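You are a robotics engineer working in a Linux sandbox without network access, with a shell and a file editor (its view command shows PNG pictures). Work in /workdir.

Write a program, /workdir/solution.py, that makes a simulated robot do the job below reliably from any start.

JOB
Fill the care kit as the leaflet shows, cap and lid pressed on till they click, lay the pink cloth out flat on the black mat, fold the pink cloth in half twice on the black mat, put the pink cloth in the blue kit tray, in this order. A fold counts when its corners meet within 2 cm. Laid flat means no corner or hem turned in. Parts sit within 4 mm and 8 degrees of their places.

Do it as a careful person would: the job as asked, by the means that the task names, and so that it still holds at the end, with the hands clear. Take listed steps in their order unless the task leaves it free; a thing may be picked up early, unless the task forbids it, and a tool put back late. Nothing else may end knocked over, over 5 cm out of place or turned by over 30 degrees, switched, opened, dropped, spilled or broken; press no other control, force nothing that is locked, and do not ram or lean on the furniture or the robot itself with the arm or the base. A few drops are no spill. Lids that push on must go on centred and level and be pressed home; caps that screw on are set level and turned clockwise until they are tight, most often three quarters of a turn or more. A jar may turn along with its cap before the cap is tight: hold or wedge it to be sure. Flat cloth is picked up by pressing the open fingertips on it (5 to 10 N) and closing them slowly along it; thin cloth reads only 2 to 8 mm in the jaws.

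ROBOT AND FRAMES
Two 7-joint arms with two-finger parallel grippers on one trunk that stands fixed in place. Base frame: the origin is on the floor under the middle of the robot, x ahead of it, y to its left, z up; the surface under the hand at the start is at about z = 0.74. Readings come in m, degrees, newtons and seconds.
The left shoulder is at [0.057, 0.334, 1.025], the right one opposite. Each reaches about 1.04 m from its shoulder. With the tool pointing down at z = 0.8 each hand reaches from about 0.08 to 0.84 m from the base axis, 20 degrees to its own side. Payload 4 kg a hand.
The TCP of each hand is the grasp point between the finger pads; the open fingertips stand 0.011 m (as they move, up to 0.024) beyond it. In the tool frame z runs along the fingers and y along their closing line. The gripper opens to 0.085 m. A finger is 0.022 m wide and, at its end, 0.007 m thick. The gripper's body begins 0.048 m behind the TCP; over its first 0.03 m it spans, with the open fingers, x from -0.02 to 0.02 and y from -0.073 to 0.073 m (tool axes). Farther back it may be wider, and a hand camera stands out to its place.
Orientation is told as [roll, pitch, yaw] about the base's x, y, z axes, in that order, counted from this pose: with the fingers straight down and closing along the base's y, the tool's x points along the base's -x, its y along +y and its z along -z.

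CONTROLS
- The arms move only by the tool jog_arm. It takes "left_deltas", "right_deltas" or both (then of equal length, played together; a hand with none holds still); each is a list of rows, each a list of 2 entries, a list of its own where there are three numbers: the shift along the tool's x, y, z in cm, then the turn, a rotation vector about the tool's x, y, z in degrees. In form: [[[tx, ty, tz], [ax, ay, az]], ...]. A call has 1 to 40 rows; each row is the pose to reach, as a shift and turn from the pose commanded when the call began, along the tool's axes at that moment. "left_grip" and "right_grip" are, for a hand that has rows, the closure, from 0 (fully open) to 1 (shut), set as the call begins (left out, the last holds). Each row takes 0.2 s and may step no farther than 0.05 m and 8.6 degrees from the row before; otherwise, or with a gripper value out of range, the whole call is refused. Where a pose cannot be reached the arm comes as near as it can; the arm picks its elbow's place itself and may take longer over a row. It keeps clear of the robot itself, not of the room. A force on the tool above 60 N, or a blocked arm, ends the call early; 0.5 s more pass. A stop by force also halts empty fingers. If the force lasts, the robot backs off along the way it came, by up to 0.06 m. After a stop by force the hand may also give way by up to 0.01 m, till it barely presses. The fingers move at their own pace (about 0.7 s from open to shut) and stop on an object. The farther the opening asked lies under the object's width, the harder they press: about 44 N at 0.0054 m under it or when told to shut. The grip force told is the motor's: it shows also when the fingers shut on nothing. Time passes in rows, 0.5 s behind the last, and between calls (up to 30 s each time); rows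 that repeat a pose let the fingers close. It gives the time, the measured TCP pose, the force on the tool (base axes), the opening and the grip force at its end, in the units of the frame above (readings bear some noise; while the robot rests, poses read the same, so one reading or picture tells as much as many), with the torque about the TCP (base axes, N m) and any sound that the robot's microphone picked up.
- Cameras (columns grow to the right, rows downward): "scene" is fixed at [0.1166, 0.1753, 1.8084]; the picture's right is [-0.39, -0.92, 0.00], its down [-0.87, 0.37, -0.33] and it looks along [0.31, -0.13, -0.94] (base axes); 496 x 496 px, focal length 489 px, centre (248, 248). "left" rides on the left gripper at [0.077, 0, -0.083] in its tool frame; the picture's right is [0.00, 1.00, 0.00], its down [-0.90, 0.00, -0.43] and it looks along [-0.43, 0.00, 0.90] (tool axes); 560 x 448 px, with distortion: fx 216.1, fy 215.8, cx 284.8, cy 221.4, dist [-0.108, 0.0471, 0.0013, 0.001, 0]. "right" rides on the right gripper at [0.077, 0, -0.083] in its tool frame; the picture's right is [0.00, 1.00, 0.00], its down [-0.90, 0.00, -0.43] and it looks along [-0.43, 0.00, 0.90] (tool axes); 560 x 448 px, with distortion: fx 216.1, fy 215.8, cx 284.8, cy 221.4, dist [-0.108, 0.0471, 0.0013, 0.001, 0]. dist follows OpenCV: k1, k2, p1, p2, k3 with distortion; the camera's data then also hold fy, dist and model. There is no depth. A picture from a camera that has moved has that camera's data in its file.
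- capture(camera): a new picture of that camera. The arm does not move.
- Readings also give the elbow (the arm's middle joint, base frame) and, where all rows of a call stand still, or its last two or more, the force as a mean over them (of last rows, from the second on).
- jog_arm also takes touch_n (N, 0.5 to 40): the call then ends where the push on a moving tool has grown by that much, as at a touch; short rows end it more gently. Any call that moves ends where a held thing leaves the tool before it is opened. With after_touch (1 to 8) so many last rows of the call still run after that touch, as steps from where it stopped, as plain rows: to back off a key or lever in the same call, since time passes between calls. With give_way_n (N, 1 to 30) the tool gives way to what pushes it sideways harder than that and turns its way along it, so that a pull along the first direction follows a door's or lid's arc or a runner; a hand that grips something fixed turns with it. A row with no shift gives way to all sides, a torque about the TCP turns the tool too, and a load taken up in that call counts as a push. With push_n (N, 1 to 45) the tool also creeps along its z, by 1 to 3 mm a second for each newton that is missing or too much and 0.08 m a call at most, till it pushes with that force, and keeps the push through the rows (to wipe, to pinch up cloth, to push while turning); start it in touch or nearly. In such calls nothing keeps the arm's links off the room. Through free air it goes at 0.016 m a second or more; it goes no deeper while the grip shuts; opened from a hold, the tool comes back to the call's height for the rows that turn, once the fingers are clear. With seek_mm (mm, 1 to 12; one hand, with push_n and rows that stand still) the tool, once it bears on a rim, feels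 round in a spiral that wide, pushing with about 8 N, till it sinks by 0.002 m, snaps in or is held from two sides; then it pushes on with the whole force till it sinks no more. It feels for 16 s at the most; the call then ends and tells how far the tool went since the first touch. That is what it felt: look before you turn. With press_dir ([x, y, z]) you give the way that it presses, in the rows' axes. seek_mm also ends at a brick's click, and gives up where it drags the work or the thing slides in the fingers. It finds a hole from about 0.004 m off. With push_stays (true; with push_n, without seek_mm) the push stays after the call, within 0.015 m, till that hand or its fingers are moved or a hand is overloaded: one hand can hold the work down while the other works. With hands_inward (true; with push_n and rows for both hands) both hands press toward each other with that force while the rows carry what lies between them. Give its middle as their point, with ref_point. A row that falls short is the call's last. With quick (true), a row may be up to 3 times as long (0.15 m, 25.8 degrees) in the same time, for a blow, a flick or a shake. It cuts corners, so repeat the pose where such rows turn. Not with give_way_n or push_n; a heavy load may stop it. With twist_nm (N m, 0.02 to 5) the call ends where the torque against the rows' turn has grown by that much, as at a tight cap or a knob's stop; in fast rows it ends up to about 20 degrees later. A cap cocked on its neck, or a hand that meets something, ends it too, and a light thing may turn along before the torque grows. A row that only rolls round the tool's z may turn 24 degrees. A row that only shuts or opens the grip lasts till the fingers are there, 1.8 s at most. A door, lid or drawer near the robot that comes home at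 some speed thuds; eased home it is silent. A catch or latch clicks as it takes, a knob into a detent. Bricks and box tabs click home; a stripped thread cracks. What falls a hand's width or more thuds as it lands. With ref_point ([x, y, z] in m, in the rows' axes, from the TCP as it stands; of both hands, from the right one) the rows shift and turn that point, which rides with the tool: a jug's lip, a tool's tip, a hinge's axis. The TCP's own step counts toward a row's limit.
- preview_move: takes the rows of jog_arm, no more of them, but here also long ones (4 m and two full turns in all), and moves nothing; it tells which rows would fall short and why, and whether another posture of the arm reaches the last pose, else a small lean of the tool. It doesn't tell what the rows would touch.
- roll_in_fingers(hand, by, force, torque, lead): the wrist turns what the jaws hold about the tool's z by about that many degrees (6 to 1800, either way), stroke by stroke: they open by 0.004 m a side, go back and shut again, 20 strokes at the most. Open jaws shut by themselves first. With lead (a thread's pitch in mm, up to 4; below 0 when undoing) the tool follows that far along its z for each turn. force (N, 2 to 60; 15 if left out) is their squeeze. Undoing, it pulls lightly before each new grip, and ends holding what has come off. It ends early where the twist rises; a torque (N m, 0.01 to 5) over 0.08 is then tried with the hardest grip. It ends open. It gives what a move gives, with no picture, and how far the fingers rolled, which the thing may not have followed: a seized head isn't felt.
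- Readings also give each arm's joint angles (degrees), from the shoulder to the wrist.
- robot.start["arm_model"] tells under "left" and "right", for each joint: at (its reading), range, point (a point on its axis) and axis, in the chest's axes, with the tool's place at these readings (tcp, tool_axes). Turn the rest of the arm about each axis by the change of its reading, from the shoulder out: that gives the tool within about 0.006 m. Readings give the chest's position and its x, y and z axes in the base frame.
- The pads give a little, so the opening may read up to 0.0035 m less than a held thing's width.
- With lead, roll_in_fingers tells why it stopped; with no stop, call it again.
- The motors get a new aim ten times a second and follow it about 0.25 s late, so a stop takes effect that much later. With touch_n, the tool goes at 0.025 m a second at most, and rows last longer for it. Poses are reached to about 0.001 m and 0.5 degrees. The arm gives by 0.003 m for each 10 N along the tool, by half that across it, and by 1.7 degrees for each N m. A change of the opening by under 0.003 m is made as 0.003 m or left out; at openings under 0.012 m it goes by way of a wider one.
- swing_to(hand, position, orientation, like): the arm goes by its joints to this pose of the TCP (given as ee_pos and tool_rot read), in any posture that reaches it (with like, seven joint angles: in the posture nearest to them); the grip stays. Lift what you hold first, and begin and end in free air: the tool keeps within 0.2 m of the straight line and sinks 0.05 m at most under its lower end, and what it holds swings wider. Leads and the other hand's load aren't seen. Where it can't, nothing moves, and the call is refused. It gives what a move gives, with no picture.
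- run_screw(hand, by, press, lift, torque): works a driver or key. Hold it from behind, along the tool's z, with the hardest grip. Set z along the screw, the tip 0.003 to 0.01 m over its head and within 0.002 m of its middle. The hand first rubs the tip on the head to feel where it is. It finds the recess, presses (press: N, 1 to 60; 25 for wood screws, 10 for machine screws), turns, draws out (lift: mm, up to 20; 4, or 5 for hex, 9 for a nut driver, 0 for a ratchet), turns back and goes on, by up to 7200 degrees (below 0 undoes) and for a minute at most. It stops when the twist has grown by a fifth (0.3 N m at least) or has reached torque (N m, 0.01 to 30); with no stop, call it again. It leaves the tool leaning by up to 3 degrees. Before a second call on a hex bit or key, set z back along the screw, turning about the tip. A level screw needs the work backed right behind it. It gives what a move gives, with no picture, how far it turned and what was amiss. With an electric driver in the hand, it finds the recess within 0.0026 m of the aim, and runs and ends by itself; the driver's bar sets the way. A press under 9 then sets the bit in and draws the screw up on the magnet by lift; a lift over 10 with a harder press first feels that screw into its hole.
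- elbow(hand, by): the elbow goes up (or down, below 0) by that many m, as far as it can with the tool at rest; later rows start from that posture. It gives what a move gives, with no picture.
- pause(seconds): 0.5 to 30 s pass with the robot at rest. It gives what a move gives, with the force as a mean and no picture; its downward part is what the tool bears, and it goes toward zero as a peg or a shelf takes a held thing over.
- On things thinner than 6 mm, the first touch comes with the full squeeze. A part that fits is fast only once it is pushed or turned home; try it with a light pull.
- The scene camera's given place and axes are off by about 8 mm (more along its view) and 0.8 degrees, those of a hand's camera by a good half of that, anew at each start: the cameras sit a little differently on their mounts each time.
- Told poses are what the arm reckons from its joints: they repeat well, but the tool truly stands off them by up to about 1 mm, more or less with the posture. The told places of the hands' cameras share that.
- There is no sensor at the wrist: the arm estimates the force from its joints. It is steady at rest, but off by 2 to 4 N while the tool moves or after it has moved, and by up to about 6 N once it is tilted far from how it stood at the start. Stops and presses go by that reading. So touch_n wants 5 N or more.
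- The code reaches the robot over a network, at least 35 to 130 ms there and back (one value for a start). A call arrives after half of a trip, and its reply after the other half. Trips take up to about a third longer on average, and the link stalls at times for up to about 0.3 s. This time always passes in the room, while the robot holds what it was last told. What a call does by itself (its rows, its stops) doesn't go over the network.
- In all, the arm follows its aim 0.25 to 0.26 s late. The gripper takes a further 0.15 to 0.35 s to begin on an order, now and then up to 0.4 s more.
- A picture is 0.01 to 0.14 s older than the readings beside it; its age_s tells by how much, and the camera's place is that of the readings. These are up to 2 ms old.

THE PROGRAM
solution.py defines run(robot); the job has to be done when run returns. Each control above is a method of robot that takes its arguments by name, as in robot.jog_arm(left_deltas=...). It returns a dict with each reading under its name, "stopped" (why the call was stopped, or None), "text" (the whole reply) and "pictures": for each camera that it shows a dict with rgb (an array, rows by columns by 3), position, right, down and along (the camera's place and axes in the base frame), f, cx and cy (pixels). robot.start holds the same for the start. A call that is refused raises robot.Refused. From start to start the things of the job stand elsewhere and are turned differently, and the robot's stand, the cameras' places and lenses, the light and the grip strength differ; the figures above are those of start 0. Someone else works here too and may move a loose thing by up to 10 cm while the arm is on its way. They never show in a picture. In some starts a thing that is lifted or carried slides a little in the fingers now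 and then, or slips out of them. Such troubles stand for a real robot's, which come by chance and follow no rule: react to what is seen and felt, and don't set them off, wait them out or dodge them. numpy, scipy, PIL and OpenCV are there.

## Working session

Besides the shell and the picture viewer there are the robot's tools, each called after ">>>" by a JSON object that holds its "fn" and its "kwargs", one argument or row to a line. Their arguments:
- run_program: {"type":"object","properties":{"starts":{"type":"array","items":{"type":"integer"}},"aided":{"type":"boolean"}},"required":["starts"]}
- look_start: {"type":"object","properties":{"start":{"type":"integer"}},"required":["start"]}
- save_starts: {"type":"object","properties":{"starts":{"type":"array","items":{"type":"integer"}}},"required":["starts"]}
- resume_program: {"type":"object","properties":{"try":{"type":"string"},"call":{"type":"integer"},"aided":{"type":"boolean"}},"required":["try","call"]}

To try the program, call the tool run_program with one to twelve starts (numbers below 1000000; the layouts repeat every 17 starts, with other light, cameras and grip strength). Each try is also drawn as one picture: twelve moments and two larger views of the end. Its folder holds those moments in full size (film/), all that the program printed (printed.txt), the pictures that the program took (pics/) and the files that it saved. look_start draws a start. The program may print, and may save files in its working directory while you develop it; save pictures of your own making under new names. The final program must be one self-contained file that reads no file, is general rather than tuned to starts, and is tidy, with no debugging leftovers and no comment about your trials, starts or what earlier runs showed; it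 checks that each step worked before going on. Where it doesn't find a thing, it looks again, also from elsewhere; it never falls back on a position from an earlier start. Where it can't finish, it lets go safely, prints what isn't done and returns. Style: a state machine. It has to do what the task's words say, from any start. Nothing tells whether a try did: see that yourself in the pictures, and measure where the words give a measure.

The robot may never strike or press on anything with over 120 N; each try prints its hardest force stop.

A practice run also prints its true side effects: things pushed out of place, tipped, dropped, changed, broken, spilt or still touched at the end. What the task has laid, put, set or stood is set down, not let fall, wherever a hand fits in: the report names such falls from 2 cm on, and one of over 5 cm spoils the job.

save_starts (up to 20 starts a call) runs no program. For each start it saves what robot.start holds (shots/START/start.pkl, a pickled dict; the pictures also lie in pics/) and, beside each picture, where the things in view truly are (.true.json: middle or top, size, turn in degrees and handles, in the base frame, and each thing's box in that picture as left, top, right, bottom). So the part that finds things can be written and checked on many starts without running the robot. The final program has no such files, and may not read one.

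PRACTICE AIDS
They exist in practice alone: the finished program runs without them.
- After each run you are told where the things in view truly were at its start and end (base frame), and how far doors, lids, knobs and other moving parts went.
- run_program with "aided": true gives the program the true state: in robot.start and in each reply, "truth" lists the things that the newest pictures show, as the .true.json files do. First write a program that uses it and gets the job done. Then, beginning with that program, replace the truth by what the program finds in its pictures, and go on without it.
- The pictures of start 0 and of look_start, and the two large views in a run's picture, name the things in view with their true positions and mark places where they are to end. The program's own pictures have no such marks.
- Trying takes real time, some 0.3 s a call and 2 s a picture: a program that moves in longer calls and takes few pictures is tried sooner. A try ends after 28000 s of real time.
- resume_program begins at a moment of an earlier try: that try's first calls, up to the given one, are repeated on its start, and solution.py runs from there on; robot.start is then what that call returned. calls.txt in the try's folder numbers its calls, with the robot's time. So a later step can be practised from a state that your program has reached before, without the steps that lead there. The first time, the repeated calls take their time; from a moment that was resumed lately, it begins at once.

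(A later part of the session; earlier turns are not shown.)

View /workdir/v/m.png

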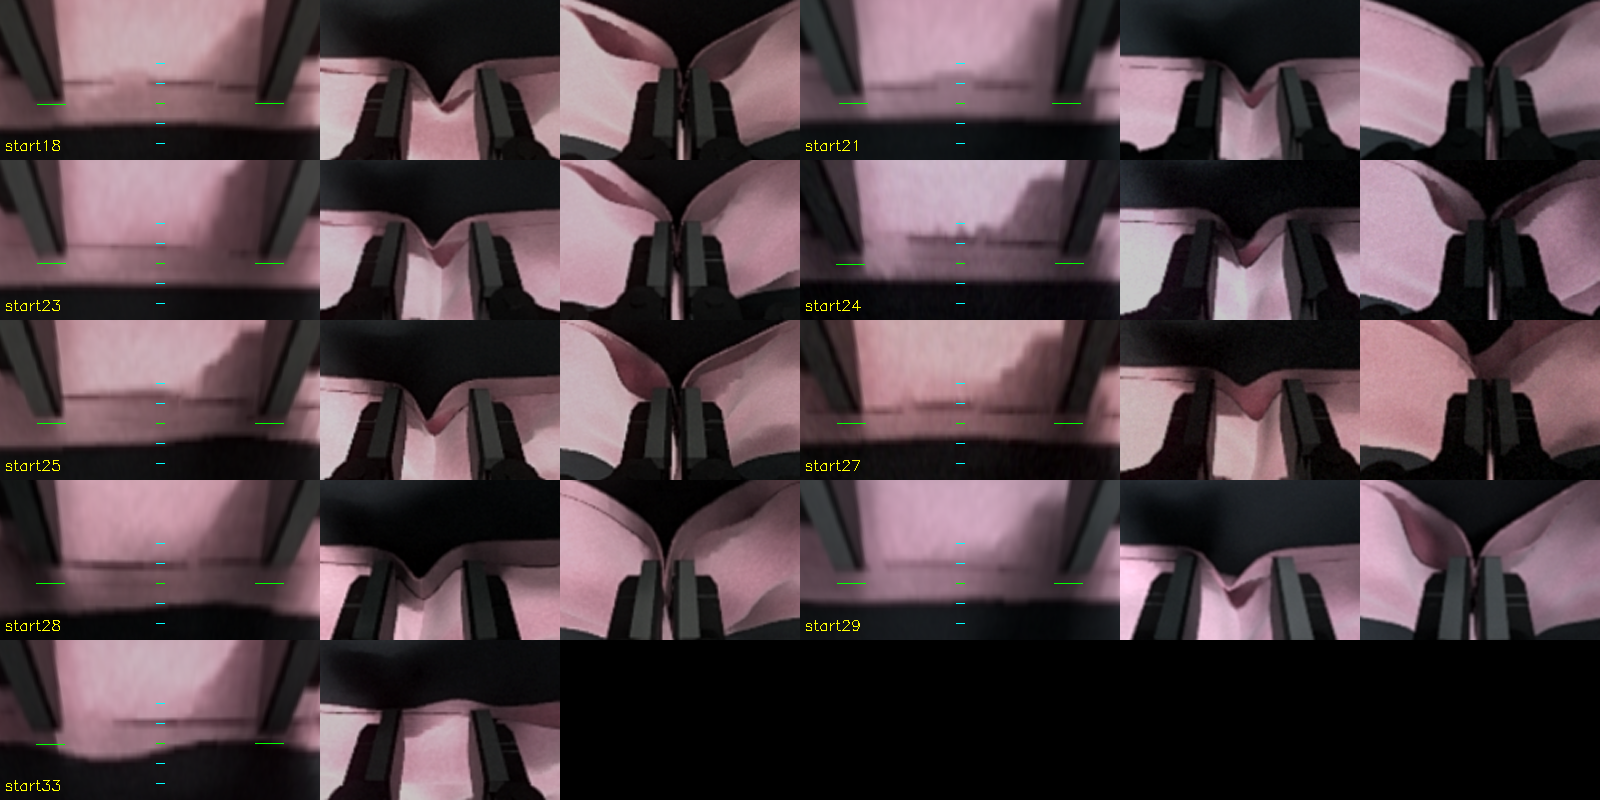

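```bash
cd /workdir; wc -l src/*.py dev/spy.py dev/e32.py dev/nokit.py; cat src/00_head.py src/10_hands.py
```

```text
   89 src/00_head.py
  195 src/10_hands.py
  161 src/20_view.py
  182 src/30_kitsee.py
  242 src/40_cloth.py
  238 src/50_job.py
  236 src/60_clothmoves.py
  259 src/61_clothjob.py
   10 src/90_run.py
  118 dev/spy.py
   39 dev/e32.py
    8 dev/nokit.py
 1777 total
"""Fills the care kit, then lays the pink cloth flat, folds it twice and puts it in the tray.

The job is a state machine (class Job). Every state looks before it acts and looks again
afterwards; what it sees decides which state comes next. Lengths are in m, angles in degrees.
"""
import itertools
import math
from dataclasses import dataclass, replace
from functools import cached_property

import cv2
import numpy as np
from scipy.ndimage import distance_transform_edt, gaussian_filter1d, map_coordinates
from scipy.optimize import least_squares
from scipy.spatial.transform import Rotation

TABLE = 0.74
UP = np.array([0.0, 0.0, 1.0])
SHOULDER = {'left': np.array([0.06, 0.33, 1.025]), 'right': np.array([0.06, -0.33, 1.025])}
CAMERA_ON_TOOL = np.array([0.077, 0.0, -0.083])
FULL_OPENING = 0.085


# ---------------------------------------------------------------------------- geometry

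def norm(v):
    return np.linalg.norm(v, axis=-1)


def unit(v):
    return v / norm(v)[..., None]


def bearing(v):
    return math.degrees(math.atan2(v[1], v[0]))


def towards(angle):
    return np.array([math.cos(math.radians(angle)), math.sin(math.radians(angle)), 0.0])


def wrap(angle):
    return (angle + 180) % 360 - 180


def at(point, z):
    return np.array([point[0], point[1], z], float)


def spin(angle):
    c, s, _ = towards(angle)
    return np.array([[c, -s, 0], [s, c, 0], [0, 0, 1]])


def ring(count):
    """Level unit vectors all the way round."""
    return np.array([towards(360 * k / count) for k in range(count)])


def grid(half, step):
    """Level offsets that cover a square, row by row."""
    ticks = np.arange(-half, half + step / 2, step)
    return np.stack(np.meshgrid(ticks, ticks, [0.0], indexing='ij'), -1).reshape(-1, 3)


def square(values):
    """Values that belong to a grid, as an image."""
    return values.reshape(2 * (math.isqrt(len(values)),) + values.shape[1:])


def ramp(value, zero, one):
    """0 at zero, 1 at one, a straight line between them."""
    return np.clip((value - zero) / (one - zero), 0, 1)


@dataclass(frozen=True, eq=False)
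class Place:
    """Where a flat thing lies and how it is turned."""
    origin: np.ndarray
    turn: float = 0.0

    def world(self, local):
        return self.origin + np.asarray(local) @ spin(self.turn).T

    def local(self, point):
        return (point - self.origin) @ spin(self.turn)

    def way(self, angle):
        return towards(self.turn + angle)


# ---------------------------------------------------------------------------- hands

SHORT = 'the hand fell short'


class Interrupted(Exception):
    """A move did not get where it should: something was in the way, or left the fingers."""


class GiveUp(Exception):
    """The job cannot be finished."""


def tip_length(opening):
    """How far the fingertips stand beyond the grasp point."""
    return 0.0245 - 0.0135 * (opening / FULL_OPENING) ** 3


def hand_pieces(opening):
    """Points all over each piece of the hand (fingers, body, wrist, camera), in the tool's axes."""
    gap, tip = opening / 2, tip_length(opening)
    boxes = [((-0.011, 0.011), (gap, gap + 0.008), (-0.016, tip)),
             ((-0.012, 0.012), (gap, gap + 0.018), (-0.026, -0.012)),
             ((-0.020, 0.020), (gap * 0.8, gap + 0.032), (-0.048, -0.026)),
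             ((-0.020, 0.020), (0, 0.073), (-0.080, -0.048)),
             ((-0.040, 0.040), (0, 0.060), (-0.200, -0.080)),
             ((0.040, 0.100), (0, 0.030), (-0.120, -0.066))]
    halves = [np.array(list(itertools.product(*(np.linspace(low, high, 2 + int((high - low) / 0.014))
                                                for low, high in box)))) for box in boxes]
    return [half * [1, side, 1] for half in halves for side in (1, -1)]


@dataclass(frozen=True, eq=False)
class Pose:
    """A hand's grasp point. Its camera stands out toward heading and the fingers close across that;
    pitch leans the fingers toward the heading, roll to the left of it."""
    point: np.ndarray
    heading: float = 0.0
    pitch: float = 0.0
    roll: float = 0.0

    @property
    def angles(self):
        return np.array([self.heading, self.pitch, self.roll])

    @property
    def axes(self):
        turn = Rotation.from_euler('xyz', [self.roll, -self.pitch, self.heading], degrees=True)
        return turn.as_matrix() * [1, -1, -1]

    @property
    def tip(self):
        return self.point + self.axes[:, 2] * tip_length(0)

    def shifted(self, shift):
        return replace(self, point=self.point + shift)

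    def at_least(self, z):
        return self.shifted(UP * max(0, z - self.point[2]))

    def holding(self, on_tool, point):
        """The same attitude, with the point on_tool (in the tool's axes) at point."""
        return replace(self, point=point - self.axes @ on_tool)

    def blend(self, other, share):
        return Pose(self.point + (other.point - self.point) * share,
                    *(self.angles + (other.angles - self.angles) * share))


def azimuth(hand, point):
    return bearing(point - SHOULDER[hand])


def within_arm(hand, pose):
    return 0.28 < norm(pose.point - 0.31 * pose.axes[:, 2] - SHOULDER[hand]) < 0.712


def reachable(hand, pose):
    return within_arm(hand, pose) and abs(pose.heading - azimuth(hand, pose.point)) <= 135


LEANS = sorted(itertools.product(range(-60, 61, 3), repeat=2), key=lambda lean: math.hypot(*lean))
FINGERTIPS = np.array([0, 0, tip_length(0)])


def reaching(hand, pose, pivot=FINGERTIPS):
    """The pose, leant about pivot (in the tool's axes) by no more than the arm needs."""
    point = pose.point + pose.axes @ pivot
    poses = (replace(pose, pitch=pose.pitch + p, roll=pose.roll + r).holding(pivot, point) for p, r in LEANS)
    return next((leant for leant in poses if within_arm(hand, leant)), pose)


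def tips_at(point, heading, pitch=0.0):
    return Pose(point, heading, pitch).holding(FINGERTIPS, point)


class Hands:
    """Both arms, moved in base coordinates."""

    def __init__(self, robot):
        self.robot = robot
        self.reading = robot.start
        self.mounts = {hand: np.zeros(6) for hand in SHOULDER}
        self.pose = {hand: self.measured(hand) for hand in SHOULDER}  # as last commanded

    def measured(self, hand):
        point = np.array(self.reading[hand + '_ee_pos'], float)
        roll, pitch, yaw = self.reading[hand + '_tool_rot']
        ahead = azimuth(hand, point)
        return Pose(point, ahead + wrap(yaw + 180 - ahead), pitch, -roll)

    def track(self, hand, aim):
        """Keeps the commanded pose, and lets the readings slowly correct it."""
        now = self.measured(hand)
        close = norm(now.point - aim.point) < 0.002 and norm(now.angles - aim.angles) < 1.2
        self.pose[hand] = aim.blend(now, 0.2) if close else now

    def opening(self, hand):
        return self.reading[hand + '_gripper_width']

    def look(self, hand):
        picture = self.robot.capture(camera=hand)['pictures'][hand]
        return View(picture, self.measured(hand), self.opening(hand), self.mounts[hand])

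    def heard_click(self):
        return any(word in self.reading['text'].partition('heard')[2] for word in ('snap', 'click'))

    def play(self, paths, opening=None, **options):
        """Runs a list of poses for each hand, one a row. Returns why it stopped early, or None."""
        for first in range(0, len(next(iter(paths.values()))), 40):
            call = {}
            for hand, path in paths.items():
                now = self.pose[hand]
                call[hand + '_deltas'] = [[((pose.point - now.point) @ now.axes * 100).tolist(),
                                           Rotation.from_matrix(now.axes.T @ pose.axes).as_rotvec(degrees=True).tolist()]
                                          for pose in path[first:first + 40]]
                if opening is not None:
                    call[hand + '_grip'] = float(np.clip(1 - opening / FULL_OPENING, 0, 1))
            self.reading = self.robot.jog_arm(**call, **options)
            for hand, path in paths.items():
                aim = path[first:first + 40][-1]
                self.track(hand, aim)
                if self.reading['stopped'] or norm(self.pose[hand].point - aim.point) > 0.008 and 'push_n' not in options:
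                    return self.reading['stopped'] or SHORT
        return None

    def paths(self, ways, step):
        """Straight lines through each hand's waypoints, cut into rows that keep the hands in step."""
        ways = {hand: [self.pose[hand], *way] for hand, way in ways.items()}
        paths = {hand: [] for hand in ways}
        for k in range(1, len(next(iter(ways.values())))):
            rows = max(math.ceil(max(norm(way[k].point - way[k - 1].point) / step,
                                     norm(way[k].angles - way[k - 1].angles) / 7.2, 0.01)) for way in ways.values())
            for hand, way in ways.items():
                paths[hand] += [way[k - 1].blend(way[k], (row + 1) / rows) for row in range(rows)]
        return paths

    def move(self, step=0.04, opening=None, **ways):
        """Moves through free air; a hand is given a pose or a list of them."""
        paths = self.paths({hand: [reaching(hand, pose) for pose in (way if isinstance(way, list) else [way])]
                            for hand, way in ways.items()}, step)
        stopped = self.play({hand: path + path[-1:] for hand, path in paths.items()}, opening)
        if stopped == SHORT:  # after a press the arm's aim lies deeper than its readings
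            stopped = self.play(self.paths({hand: path[-1:] for hand, path in paths.items()}, step), opening)
        if stopped:
            raise Interrupted(stopped)

    def feel(self, hand, pose, force=6):
        """Moves slowly toward pose; tells whether the hand met something on the way."""
        return bool(self.play(self.paths({hand: [pose]}, 0.004), touch_n=force))

    def press(self, hand, force, rows, opening=None, **options):
        """Presses straight down through the rows: a list of poses, or a number of rows to stand still for."""
        now = self.pose[hand]
        path = [now] * rows if isinstance(rows, int) else rows
        return self.play({hand: path}, opening, push_n=force, press_dir=(-UP @ now.axes).tolist(), **options)

    def bear_down(self, paths, opening=None):
        """Aims the hands at poses within the table, so that the arms' give sets the force on it."""
        self.play(paths, opening)
        if not self.reading['stopped']:
            self.pose.update({hand: path[-1] for hand, path in paths.items()})

    def set_opening(self, opening, *hands):
        self.play({hand: [self.pose[hand]] for hand in hands}, opening)

    def swing(self, hand, pose):
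        """Goes to pose by the joints, elbow up and the wrist in the middle of its range."""
        sign, ahead = (1 if hand == 'right' else -1), azimuth(hand, pose.point)
        self.reading = self.robot.swing_to(
            hand=hand, position=pose.point.tolist(), orientation=[-pose.roll, pose.pitch, wrap(pose.heading + 180)],
            like=[sign * ahead, 0, 0, 105, 0, 55, sign * (pose.heading - ahead)])
        self.track(hand, pose)
```

```bash
cd /workdir; cat src/60_clothmoves.py
```

```text
@dataclass(frozen=True)
class Grip:
    """A way to pinch cloth: the open fingertips press on it and gather a ridge as they close."""
    opening: float
    outside: float  # how far beyond the given point the outer finger starts
    roll: float  # lowers the outer finger to the mat while the inner one stands on the cloth
    follow: float  # 0.5 keeps the inner finger in its place while they close, 0 their middle


RIDGE = Grip(0.047, 0.0235, 0.0, 0.0)  # astride a line to fold along
HEM = Grip(0.044, 0.003, 0.5, 0.5)
FLAP = Grip(0.036, 0.018, 0.0, 0.5)  # astride a fold that stands up


@dataclass(frozen=True, eq=False)
class Hold:
    """A pinch: the open hand's pose on the cloth, and the way from its outer finger to its inner one."""
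    pose: Pose
    inward: np.ndarray
    grip: Grip
    cost: float = 0.0
    turn: float = 0.0  # what the hand has to turn by to line the held hem up
    level: float = TABLE  # the height of the fingertips when they bear on the cloth

    def closed_to(self, opening, z):
        """The pose for this opening, with the fingertips at height z."""
        pose, grip = self.pose, self.grip
        spot = pose.point + pose.axes[:, 2] * tip_length(grip.opening) + self.inward * (grip.opening - opening) * grip.follow
        roll = grip.roll * np.sign(self.inward @ towards(pose.heading + 90))
        return fingertips_on(at(spot, z), pose.heading, pose.pitch, roll, opening)


def astride(point, inward, heading, pitch, level=TABLE):
    """The hold that gathers a ridge from point on inward. The hand leans about the fingertips' edges at point."""
    middle = at(point + inward * 0.011 * towards(pitch)[0], TABLE)
    return Hold(fingertips_on(middle, heading, pitch, 0, RIDGE.opening), towards(heading + 90), RIDGE, level=level)


def hands_apart(left, right):
    """Can both hands take these poses without meeting, or one of them being under the other arm?"""
    body = np.vstack(hand_pieces(HEM.opening))[::3]
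    one, other = (pose.point + body @ pose.axes.T for pose in (left, right))
    return norm(one[:, None] - other).min() > 0.07 and all(
        norm(np.linspace(SHOULDER[hand], own.point, 20)[:, :2] - beside.point[:2]).min() > 0.14
        for hand, own, beside in (('left', left, right), ('right', right, left)))


class ClothMoves(Machine):
    """What the hands can do with cloth. The left hand does the looking and the dragging."""

    def __init__(self, hands):
        super().__init__(hands)
        self.mat = self.room = self.shape = None

    def look_at_cloth(self, z=TABLE):
        """Looks at the mat, and from elsewhere if the cloth is not all in view there."""
        best = None
        for x, y in ((0, 0), (0.1, 0.12), (0.3, 0.1), (0, -0.3), (0.1, 0.3), (-0.15, 0)):
            beyond = max(0, x - 0.14)
            pose = lookout('left', self.mat.world([x - beyond, y, 0]), 0.42, pitch=8 + 120 * beyond)
            view = self.look_from('left', pose, FULL_OPENING)
            shape, whole = cloth_shape(view, self.mat.world([x, y, 0]), self.room, z)
            if shape and (whole or best is None or shape.area > best.area):
                best = shape
            if whole:
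                break
        if best is None:
            raise GiveUp('the cloth is nowhere to be seen')
        self.shape = best
        return best

    def hover(self, hand, pose, opening):
        """Brings the hand over the cloth, a hand's width short of pose."""
        now, above = self.hands.pose[hand], pose.shifted(UP * 0.02 - pose.axes[:, 2] * 0.05)
        high = above.at_least(OVER_PARTS + 0.04)
        self.hands.move(**{hand: [high if now.point[2] > OVER_PARTS else now, above]}, opening=opening)

    # ---- dragging

    def sliding_way(self, start, end):
        """Poses that take the left fingertips from start to end, or None."""
        points = np.linspace(at(start, TABLE), at(end, TABLE), 2 + int(norm(end - start) / 0.1))
        ahead, ways = azimuth('left', points.mean(0)), []
        for turn in (0, 45, -45, 90, -90):
            way = [self.room.touching('left', point, ahead + turn) for point in points]
            if all(way):
                ways.append((max(norm(pose.angles[1:]) for pose in way) + abs(turn) / 5, way))
                if ways[-1][0] < 20:
                    break
        return min(ways, key=lambda option: option[0])[1] if ways else None

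    def slide(self, way):
        """Draws the cloth's top layer along with the shut left fingertips, through the given poses."""
        self.hover('left', way[0], 0.0)
        self.hands.move(left=[way[0].shifted(UP * 0.016), way[0].shifted(UP * 0.004)], step=0.012)
        self.hands.press('left', 4, 3)
        sunk = self.hands.pose['left'].point - way[0].point
        self.hands.press('left', 4, self.hands.paths({'left': [pose.shifted(sunk) for pose in way[1:]]}, 0.01)['left'])
        self.hands.move(left=self.hands.pose['left'].shifted(UP * 0.04))

    # ---- pinching

    def holds_at(self, hand, point, inward, grip, slacks=(0,)):
        """The pinches that the hand can make at point, closing along inward or turned from it by one of the slacks."""
        for flip, slack in itertools.product((90, -90), slacks):
            closing = spin(slack) @ inward
            spot = at(point + closing * (grip.opening / 2 - grip.outside - 0.011 * abs(towards(slack)[1])), TABLE)
            ahead = azimuth(hand, spot)
            heading = ahead + wrap(bearing(closing) + flip - ahead)
            pose = self.room.touching(hand, spot, heading, grip.opening, level=True, most=45)
            if pose:
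                yield Hold(pose, closing, grip, abs(slack) / 15 + (pose.pitch / 30) ** 2 + abs(heading - ahead) / 200)

    def best_hold(self, hand, point, inward, grip):
        return min(self.holds_at(hand, point, inward, grip), key=lambda hold: hold.cost, default=None)

    def approach(self, holds):
        """Brings the hands over their holds. Tells whether the cloth still lies where it was seen."""
        for hand, hold in holds.items():
            self.hover(hand, hold.pose, hold.grip.opening)
        return self.shape.lies_in(self.hands.look(hand))

    def bear_down(self, holds, opening, depths, shut=False):
        self.hands.bear_down({hand: [hold.closed_to(opening, hold.level - depth) for depth in depths]
                              for hand, hold in holds.items()}, 0.0 if shut else opening)

    def land(self, holds):
        """Presses the hovering fingertips on the cloth. Returns the holds with the heights that they met it at."""
        opening = max(hold.grip.opening for hold in holds.values())
        self.hands.move(**{hand: hold.closed_to(opening, TABLE + 0.016) for hand, hold in holds.items()})
        self.bear_down(holds, opening, (-0.009, -0.003, 0.002, 0.005, 0.005))
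        return {hand: replace(hold, level=TABLE + (self.hands.measured(hand).point - hold.closed_to(opening, TABLE).point)[2])
                for hand, hold in holds.items()}

    def rock(self, hand, holds, opening):
        """Takes the landed hand through the holds, which differ in how they lean."""
        self.hands.bear_down({hand: [hold.closed_to(opening, hold.level - 0.004) for hold in holds + holds[-1:]]}, opening)

    def narrow(self, holds, to):
        """Closes the landed fingers step by step, down to this opening."""
        for opening in np.arange(to, max(map(self.hands.opening, holds)) - 0.002, 0.006)[::-1]:
            self.bear_down(holds, opening, [0.004])

    def gather(self, holds):
        """Shuts the landed fingers. Tells whether all hands hold cloth."""
        self.narrow(holds, 0.012)
        self.bear_down(holds, 0.004, [0.002] * 3, shut=True)
        self.bear_down(holds, 0.004, [-0.003] * 2, shut=True)
        return self.holding(*holds)

    def spread(self, holds):
        """Undoes a pinch: the fingertips stroke the ridge flat as they open."""
        for opening in (0.014, 0.026, 0.038):
            self.bear_down(holds, opening, [0.001])
        self.let_go(*holds)

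    def holding(self, *hands):
        return all(self.hands.opening(hand) > 0.001 for hand in hands)

    def carry(self, stations, step):
        self.hands.move(**{hand: [station[hand] for station in stations] for hand in stations[0]}, step=step)

    def let_go(self, *hands, wipe=np.zeros(3)):
        """Opens the hands a little, strokes the cloth along wipe and lifts them off; the right one goes to rest."""
        poses = {hand: self.hands.pose[hand] for hand in hands}
        self.hands.play({hand: [pose] * 2 for hand, pose in poses.items()}, max(0.03, *map(self.hands.opening, hands)))
        for shift, step in ((wipe, 0.008), (wipe + UP * 0.055, 0.015)):
            self.hands.move(**{hand: pose.shifted(shift) for hand, pose in poses.items()}, step=step)
        if 'right' in hands:
            now = self.hands.pose['right']
            self.hands.move(right=[now.shifted([-0.03, -0.04, 0.09]), REST['right']])

    # ---- hanging it up and laying it down

    def trail(self, end, onward, wipe):
        """Lifts the ridge that both hands hold till the halves hang together, and lays them down behind it.

        The ridge travels onward and comes to rest across that way, with its middle at end.
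        """
        def station(middle, height, share=1.0):
            turn = share * wrap(2 * (bearing(poses['left'].tip - poses['right'].tip) - bearing(onward) - 90)) / -2
            return {hand: tips_at(at(middle + spin(turn) @ (pose.tip - start) * 0.995, TABLE + height),
                                  pose.heading + turn, pose.pitch) for hand, pose in poses.items()}

        poses = dict(self.hands.pose)
        start = (poses['left'].tip + poses['right'].tip) / 2
        self.carry([station(start, 0.04, 0)], 0.012)
        self.carry([station(start, 0.165, 0), station(end - onward * 0.215, 0.165)], 0.02)
        self.carry([station(end - onward * back, height)
                    for back, height in ((0.2, 0.128), (0.16, 0.112), (0.098, 0.07), (0.025, 0.02), (0, 0.006))], 0.015)
        openings = {hand: self.hands.opening(hand) for hand in poses}
        self.let_go(*poses, wipe=onward * wipe)
        return openings

    def corner_holds(self, hand, tip, way):
        """The pinches near a tip, on the hem that leads (way) to the other hand."""
        sign = 1 if hand == 'left' else -1
        spots = [azimuth(hand, self.mat.world([x, 0.1 * sign, 0])) for x in (-0.2, 0.12)]
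        point, along, stray = self.shape.edge(tip, way, 0.04)
        turn = wrap(-90 * sign - bearing(along))
        for hold in self.holds_at(hand, point, np.cross(UP, along) * way, HEM, (0, 15, -15)):
            if all(abs(hold.pose.heading + turn - spot) < 135 for spot in spots):
                yield replace(hold, turn=turn, cost=hold.cost + 6 * ramp(stray, 0.002, 0.008))

    def pair_holds(self, first, second):
        """Holds for both hands at two tips that follow each other counterclockwise, or None."""
        ends, pairs = [(first, 1), (second, -1)], []
        for left, right in (ends, ends[::-1]):
            if left[0].point[1] > right[0].point[1] - 0.05:
                pairs += itertools.product(self.corner_holds('left', *left), self.corner_holds('right', *right))
        for left, right in sorted(pairs, key=lambda pair: pair[0].cost + pair[1].cost):
            if hands_apart(left.pose, right.pose):
                return {'left': left, 'right': right}

    def shake_out(self, holds):
        """Lifts the cloth by a hem, pulls that taut and lays the cloth down away from the robot."""
        def station(middle, gap, share=1.0):
            across = towards(90 + (1 - share) * (bearing(left - right) - 90))
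            return {hand: tips_at(middle + side * gap / 2 * across, holds[hand].pose.heading + share * holds[hand].turn)
                    for hand, side in (('left', 1), ('right', -1))}

        if not self.approach(holds) or not self.gather(self.land(holds)):
            return self.let_go(*holds)
        left, right = (self.hands.pose[hand].tip for hand in ('left', 'right'))
        gap, top = norm(left - right), self.mat.world([-0.1, -0.015, 0])
        self.carry([station(at((left + right) / 2 * (1 - share) + top * share, TABLE + z), gap, share)
                    for share, z in ((0, 0.04), (0.25, 0.15), (0.5, 0.23), (0.75, 0.3), (1, 0.32))], 0.035)
        self.hands.feel('left', self.hands.pose['left'].shifted(towards(90) * max(0.01, 0.29 - gap)), 5)
        if not self.holding(*holds):
            raise Interrupted('the cloth slipped')
        gap = norm(self.hands.pose['left'].tip - self.hands.pose['right'].tip) - 0.008
        self.carry([station(self.mat.world([x, -0.015, z]), gap)
                    for x, z in ((-0.2, 0.31), (-0.2, 0.26), (-0.08, 0.13), (0.05, 0.03), (0.085, 0.005))], 0.025)
        self.let_go(*holds, wipe=towards(0) * 0.035)
```

```bash
cd /workdir; cat src/61_clothjob.py src/90_run.py
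```

```text
class ClothJob(ClothMoves):
    """Lays the cloth flat, folds it twice and puts it in the tray."""

    def __init__(self, hands, tray, standing):
        super().__init__(hands)
        self.tray, self.standing = tray, standing
        self.folds = 0
        self.least_lack, self.stalled = math.inf, 0  # the flattest that it has lain, and how many looks ago
        self.dragged_to = []

    # ---- finding the mat and the cloth

    def begin(self):
        self.hands.move(right=[self.hands.pose['right'].at_least(OVER_PARTS + 0.05), REST['right']])
        return self.calibrate

    def find_mat(self):
        for spot in ((0.48, 0.2), (0.4, 0.05), (0.55, 0.35), (0.6, 0.1)):
            view = self.look_from('left', lookout('left', spot, 0.48, pitch=10))
            self.mat = spot_mat(view)
            if self.mat:
                return view
        raise GiveUp('the mat is nowhere to be seen')

    def calibrate(self):
        """Finds how the left camera sits on its hand, and what stands behind the mat."""
        self.count('calibrate', 3)
        views = [self.find_mat()]
        ahead = azimuth('left', self.mat.origin)
        for x, y, height, heading, pitch in ((0, 0, 0.26, ahead + 90, 0), (-0.03, 0, 0.26, ahead - 90, 0),
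                                             (0, 0, 0.42, 0, 8), (0.08, -0.1, 0.42, 0, 25), (0.12, 0.15, 0.42, 0, 28)):
            views.append(self.look_from('left', lookout('left', self.mat.world([x, y, 0]), height, heading, pitch)))
        self.mat, mount, share = align(MAT_OUTLINE, self.mat, views, self.hands.mounts['left'])
        if share < 0.6:
            return self.calibrate
        self.hands.mounts['left'] = mount
        self.room = Room(self.mat, views, self.tray, self.standing)
        return self.inspect

    def inspect(self):
        """Looks at the cloth and decides what it needs next."""
        self.count('look at the cloth', 60)
        shape = self.look_at_cloth(TABLE + 0.001 * 2 ** self.folds)
        on_mat = self.room.margin(shape.outline).min() > 0.002
        if self.folds == 2 and shape.is_rectangle(SIDE / 2 - 0.006, SIDE / 2):
            return self.stow
        if self.folds and shape.is_rectangle(SIDE / 2, SIDE):
            return self.fold_twice
        if self.folds or shape.lack < self.least_lack - 0.006:
            self.folds, self.least_lack, self.stalled = 0, shape.lack, 0
        else:
            self.stalled += 1
        if shape.is_flat(0.01 if self.stalled < 3 else 0.02):
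            return self.fold_once if on_mat and abs(shape.whole.turn) < 15 else self.centre
        if self.stalled >= 8:
            return self.lift_and_lay
        if shape.area < 0.052:
            return self.draw_out
        if self.stalled in (2, 5) and shape.lack < 0.04:
            return self.iron
        return self.centre if self.stalled == 3 else self.smooth

    # ---- laying it flat

    def drag(self, options, otherwise=None):
        """Makes the cheapest drag that the hand has room for, of options (cost, start, end)."""
        def cost(option):
            return option[0] + 3 * sum(norm(option[1] - end) < 0.03 for end in self.dragged_to[-3:])

        for _, start, end in sorted(options, key=cost):
            way = self.sliding_way(start, end)
            if way:
                self.dragged_to.append(end)
                self.slide(way)
                return self.inspect
        return otherwise or self.lift_and_lay

    def draw_out(self):
        """Draws a heap's most corner-like tip over the mat, so that the cloth trails out behind it."""
        shape, options = self.shape, []
        ends = self.mat.world(grid(0.18, 0.02))
        ends = ends[(ends[:, 0] < self.mat.origin[0] + 0.15) & (self.room.margin(ends) > 0.012)]
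        for tip in shape.tips:
            way, length = unit(ends - tip.inside + 1e-9), norm(ends - tip.inside)
            outward = unit(unit(tip.point - shape.middle) - 0.5 * tip.inward)
            middles = shape.middle + way * np.maximum(length - 0.1, 0)[:, None]
            cost = (min(tip.flaw, 5) + 5 * (1 - way @ outward) + 4 * ramp(length, 0.14, 0.0)
                    + 25 * norm(middles - self.mat.world([-0.01, -0.02, 0])))
            options.append((cost.min(), tip.inside, ends[cost.argmin()]))
        return self.drag(options)

    def corner_drags(self, unrolling):
        """Outward drags of the corners, rated by where they leave the cloth and by how much they unroll of it.

        What is turned under sticks to the mat, so it rolls out as the rest is drawn away from it.
        """
        shape, options = self.shape, []
        rim, gaps = shape.shortfalls()
        missing = norm(gaps)
        slants, lengths = np.array(list(itertools.product(range(-40, 41, 10), np.arange(0.06 if self.stalled else 0.03, 0.25, 0.015)))).T
        for tip in shape.tips:
            ends = tip.inside - lengths[:, None] * np.array([spin(slant) @ tip.inward for slant in slants])
            moved, turns = shape.dragged(tip.inside, ends, rim)
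            outline, _ = shape.dragged(tip.inside, ends, shape.outline[::20])
            rolled = 0.4 * ((moved - rim) * unit(gaps + 1e-9)).sum(-1)
            rolled = np.minimum(rolled, np.maximum(rolled, 0) * ramp(missing, 0.02, 0.04))
            left = np.maximum(missing + rolled, -0.01) * (missing > 0.009)
            cost = (unrolling * (1000 * left.mean(1) + 500 * left.max(1))
                    + 300 * np.maximum(0.03 - self.room.margin(moved), 0).mean(1)
                    + 300 * (~self.room.on_table(outline, 0) | (self.room.gap(outline) < 0.005)).mean(1)
                    + 0.15 * np.abs(wrap(4 * (shape.whole.turn + turns)) / 4)
                    + 2 / (1 + self.stalled) * np.clip(tip.flaw - 1.5, 0, 6) + (slants / 35) ** 2)
            cost[~self.room.on_table(ends, 0.018)] = math.inf
            options += [(cost[k], tip.inside, ends[k]) for k in np.argsort(cost)[:6] if cost[k] < math.inf]
        return options

    def smooth(self):
        return self.drag(self.corner_drags(unrolling=True))

    def centre(self):
        return self.drag(self.corner_drags(unrolling=False))

    def iron(self):
        """What does not roll out may be curled up: strokes it down toward its place."""
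        rim, gaps = self.shape.shortfalls()
        point, gap = max(zip(rim, gaps), key=lambda pair: norm(pair[1]))
        start = point - gap - 0.016 * unit(gap)
        ends = [start + length * unit(gap) for length in (0.06, 0.04, 0.02)]
        return self.drag([(-norm(end - start), start, end) for end in ends if self.room.on_table(end, 0.012)], self.centre)

    def lift_and_lay(self):
        """What dragging does not undo falls open when the cloth hangs by two neighbouring corners."""
        self.count('lift the cloth', 8)
        shape, plans, self.least_lack = self.shape, [], math.inf
        for first, second in itertools.permutations([tip for tip in shape.tips if tip.angle < 130], 2):
            beyond = shape.share_beyond(first.point, second.point)
            if 0.17 < norm(second.point - first.point) < 0.32 and beyond < 0.3:
                holds = self.pair_holds(first, second)
                if holds:
                    plans.append((min(first.flaw, 5) + min(second.flaw, 5) + 10 * beyond
                                  + sum(hold.cost for hold in holds.values()) / 3, holds))
        if not plans:
            return self.draw_out
        self.shake_out(min(plans, key=lambda plan: plan[0])[1])
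        return self.inspect

    # ---- folding it

    def fold_once(self):
        """Both hands lift the cloth by the ends of its middle line, so that the halves hang equally long."""
        near_right, far_right, far_left, near_left = self.shape.corners()
        left, right = (near_left + far_left) / 2, (near_right + far_right) / 2
        inward = {'left': unit(right - left), 'right': unit(left - right)}
        onward = np.cross(inward['right'], UP)
        holds = {hand: self.best_hold(hand, end + inward[hand] * 0.014, onward, RIDGE)
                 for hand, end in (('left', left), ('right', right))}
        if not all(holds.values()):
            return self.centre
        if not self.approach(holds):
            self.let_go(*holds)
            return self.inspect
        self.gather(holds := self.land(holds))
        for hand, other in itertools.permutations(holds):
            if self.holding(other) and not self.holding(hand):  # a ridge that is lifted runs on to the far hem
                self.hands.move(**{one: self.hands.pose[one].shifted(UP * 0.025) for one in holds}, step=0.012)
                self.hands.set_opening(RIDGE.opening, hand)
                self.gather(self.land({hand: replace(holds[hand], pose=holds[hand].pose.shifted(inward[hand] * 0.01))}))
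        if self.holding(*holds):
            self.folds = 1
            self.trail(self.mat.world([0.05, -0.03, 0]), self.mat.way(0), 0.025)
        else:
            self.let_go(*holds)
        return self.inspect

    def fold_twice(self):
        """Lifts the strip by its middle line too. Fingertips only draw the layer that they stand on, so the right hand
        slides the upper hem back a little, then leans and stands on the lower one."""
        near_right, far_right, far_left, near_left = self.shape.corners()
        along = unit(near_left + far_left - near_right - far_right)
        back = np.cross(along, UP)
        hem, spine = self.shape.hem(-back, (near_right + near_left) / 2), self.shape.hem(back, (far_right + far_left) / 2)

        def hem_now():
            shift = hem_shift(self.hands.look('right'), hem + np.linspace(-0.016, 0.016, 11)[:, None] * along, -back)
            return hem - back * (shift or 0)

        def right(pitch, level=TABLE):
            return astride(edge, back, bearing(back) + 180, pitch, level)

        edge = hem - back * VAR['out']
        self.hands.move(left=tips_at(self.mat.world([0.1, 0.2, 0.22]), 0))
        if not self.approach({'right': right(2)}):
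            self.let_go('right')
            return self.inspect
        hem = hem_now()
        edge = hem - back * VAR['out']
        level = self.land({'right': right(2)})['right'].level
        self.bear_down({'right': right(2, level)}, RIDGE.opening, [VAR['depth']])
        for _ in range(3):
            if (edge - hem) @ back < 0.002:
                edge = hem + back * 0.0035
                self.bear_down({'right': right(2, level)}, RIDGE.opening, [VAR['depth']] * 3)
                hem = hem_now()
        level -= 0.0012
        self.rock('right', [right(pitch, level) for pitch in np.linspace(2, -25, 5)], RIDGE.opening)
        left = astride(spine - back * 0.017, -back, bearing(back), -4)
        self.hover('left', left.pose, RIDGE.opening)
        holds = {**self.land({'left': left}), 'right': right(-25, level)}
        if self.gather(holds):
            self.folds = 2
            self.trail(self.mat.world([0.0, -0.125, 0]), self.mat.way(-90), 0.0)
        else:
            self.spread(holds)
        return self.inspect

    # ---- putting it in the tray

    def stow(self):
        """Draws the folded cloth by its last fold over the tray's rim, so that its layers never hang free."""
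        near_right, far_right, *_ = self.shape.corners()
        along = unit(far_right - near_right)
        inward = np.cross(UP, along)
        end = self.tray.world(COMPARTMENT + [0, -0.066, 0])
        hold = self.best_hold('right', self.shape.hem(-inward, (near_right + far_right) / 2), inward, FLAP)
        self.hands.move(left=REST['left'])
        self.approach({'right': hold})
        self.hands.move(right=[hold.closed_to(FLAP.opening, TABLE + z) for z in (0.02, 0.005)], step=0.012)
        for opening in (0.027, 0.018, 0.012, 0.004):
            self.hands.play({'right': [hold.closed_to(opening, TABLE + 0.005)] * 2}, opening if opening > 0.01 else 0.0)
        start = self.hands.pose['right'].tip
        heading = hold.pose.heading + wrap(self.tray.turn - bearing(along))
        way = [at(start - inward * 0.005, TABLE + 0.03)] + [end + [0, y, z] for y, z in ((0.21, 0.075), (0.06, 0.075), (0.025, 0.04), (0, 0.011))]
        self.hands.move(right=[tips_at(point, heading) for point in way], step=0.015)
        self.let_go('right')
        return self.check_stowed

    def check_stowed(self):
        spot = self.tray.world(COMPARTMENT)
        view = self.look_from('left', lookout('left', spot + [0, 0.05, 0], 0.36, pitch=8), FULL_OPENING)
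        cloth_shape(view, spot, self.room, TABLE + 0.01)

    def recover(self):
        """Trails what is still held down onto the mat, lets go and clears the hands away."""
        poses = dict(self.hands.pose)
        held = [hand for hand in poses if 0.0003 < self.hands.opening(hand) < 0.012 and poses[hand].tip[2] > TABLE + 0.05]
        if held:
            middle = np.mean([poses[hand].tip for hand in held], 0)
            for x, sink in ((-0.1, 0), (0.05, middle[2] - TABLE - 0.012)):
                shift = [self.mat.origin[0] + x - middle[0], 0, 0]
                self.hands.move(**{hand: tips_at(poses[hand].tip + shift - UP * sink, poses[hand].heading)
                                   for hand in held}, step=0.025)
        self.hands.set_opening(0.04, 'left', 'right')
        for hand in ('left', 'right'):
            self.hands.move(**{hand: self.hands.pose[hand].at_least(OVER_PARTS + 0.05)})
        for hand in ('right', 'left'):
            self.hands.swing(hand, REST[hand])
        return self.inspect


def run(robot):
    hands = Hands(robot)
    kit = KitJob(hands)
    try:
        kit.run()
        ClothJob(hands, kit.tray, kit.standing()).run()
    except GiveUp as reason:
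        print('Not done:', reason)
```

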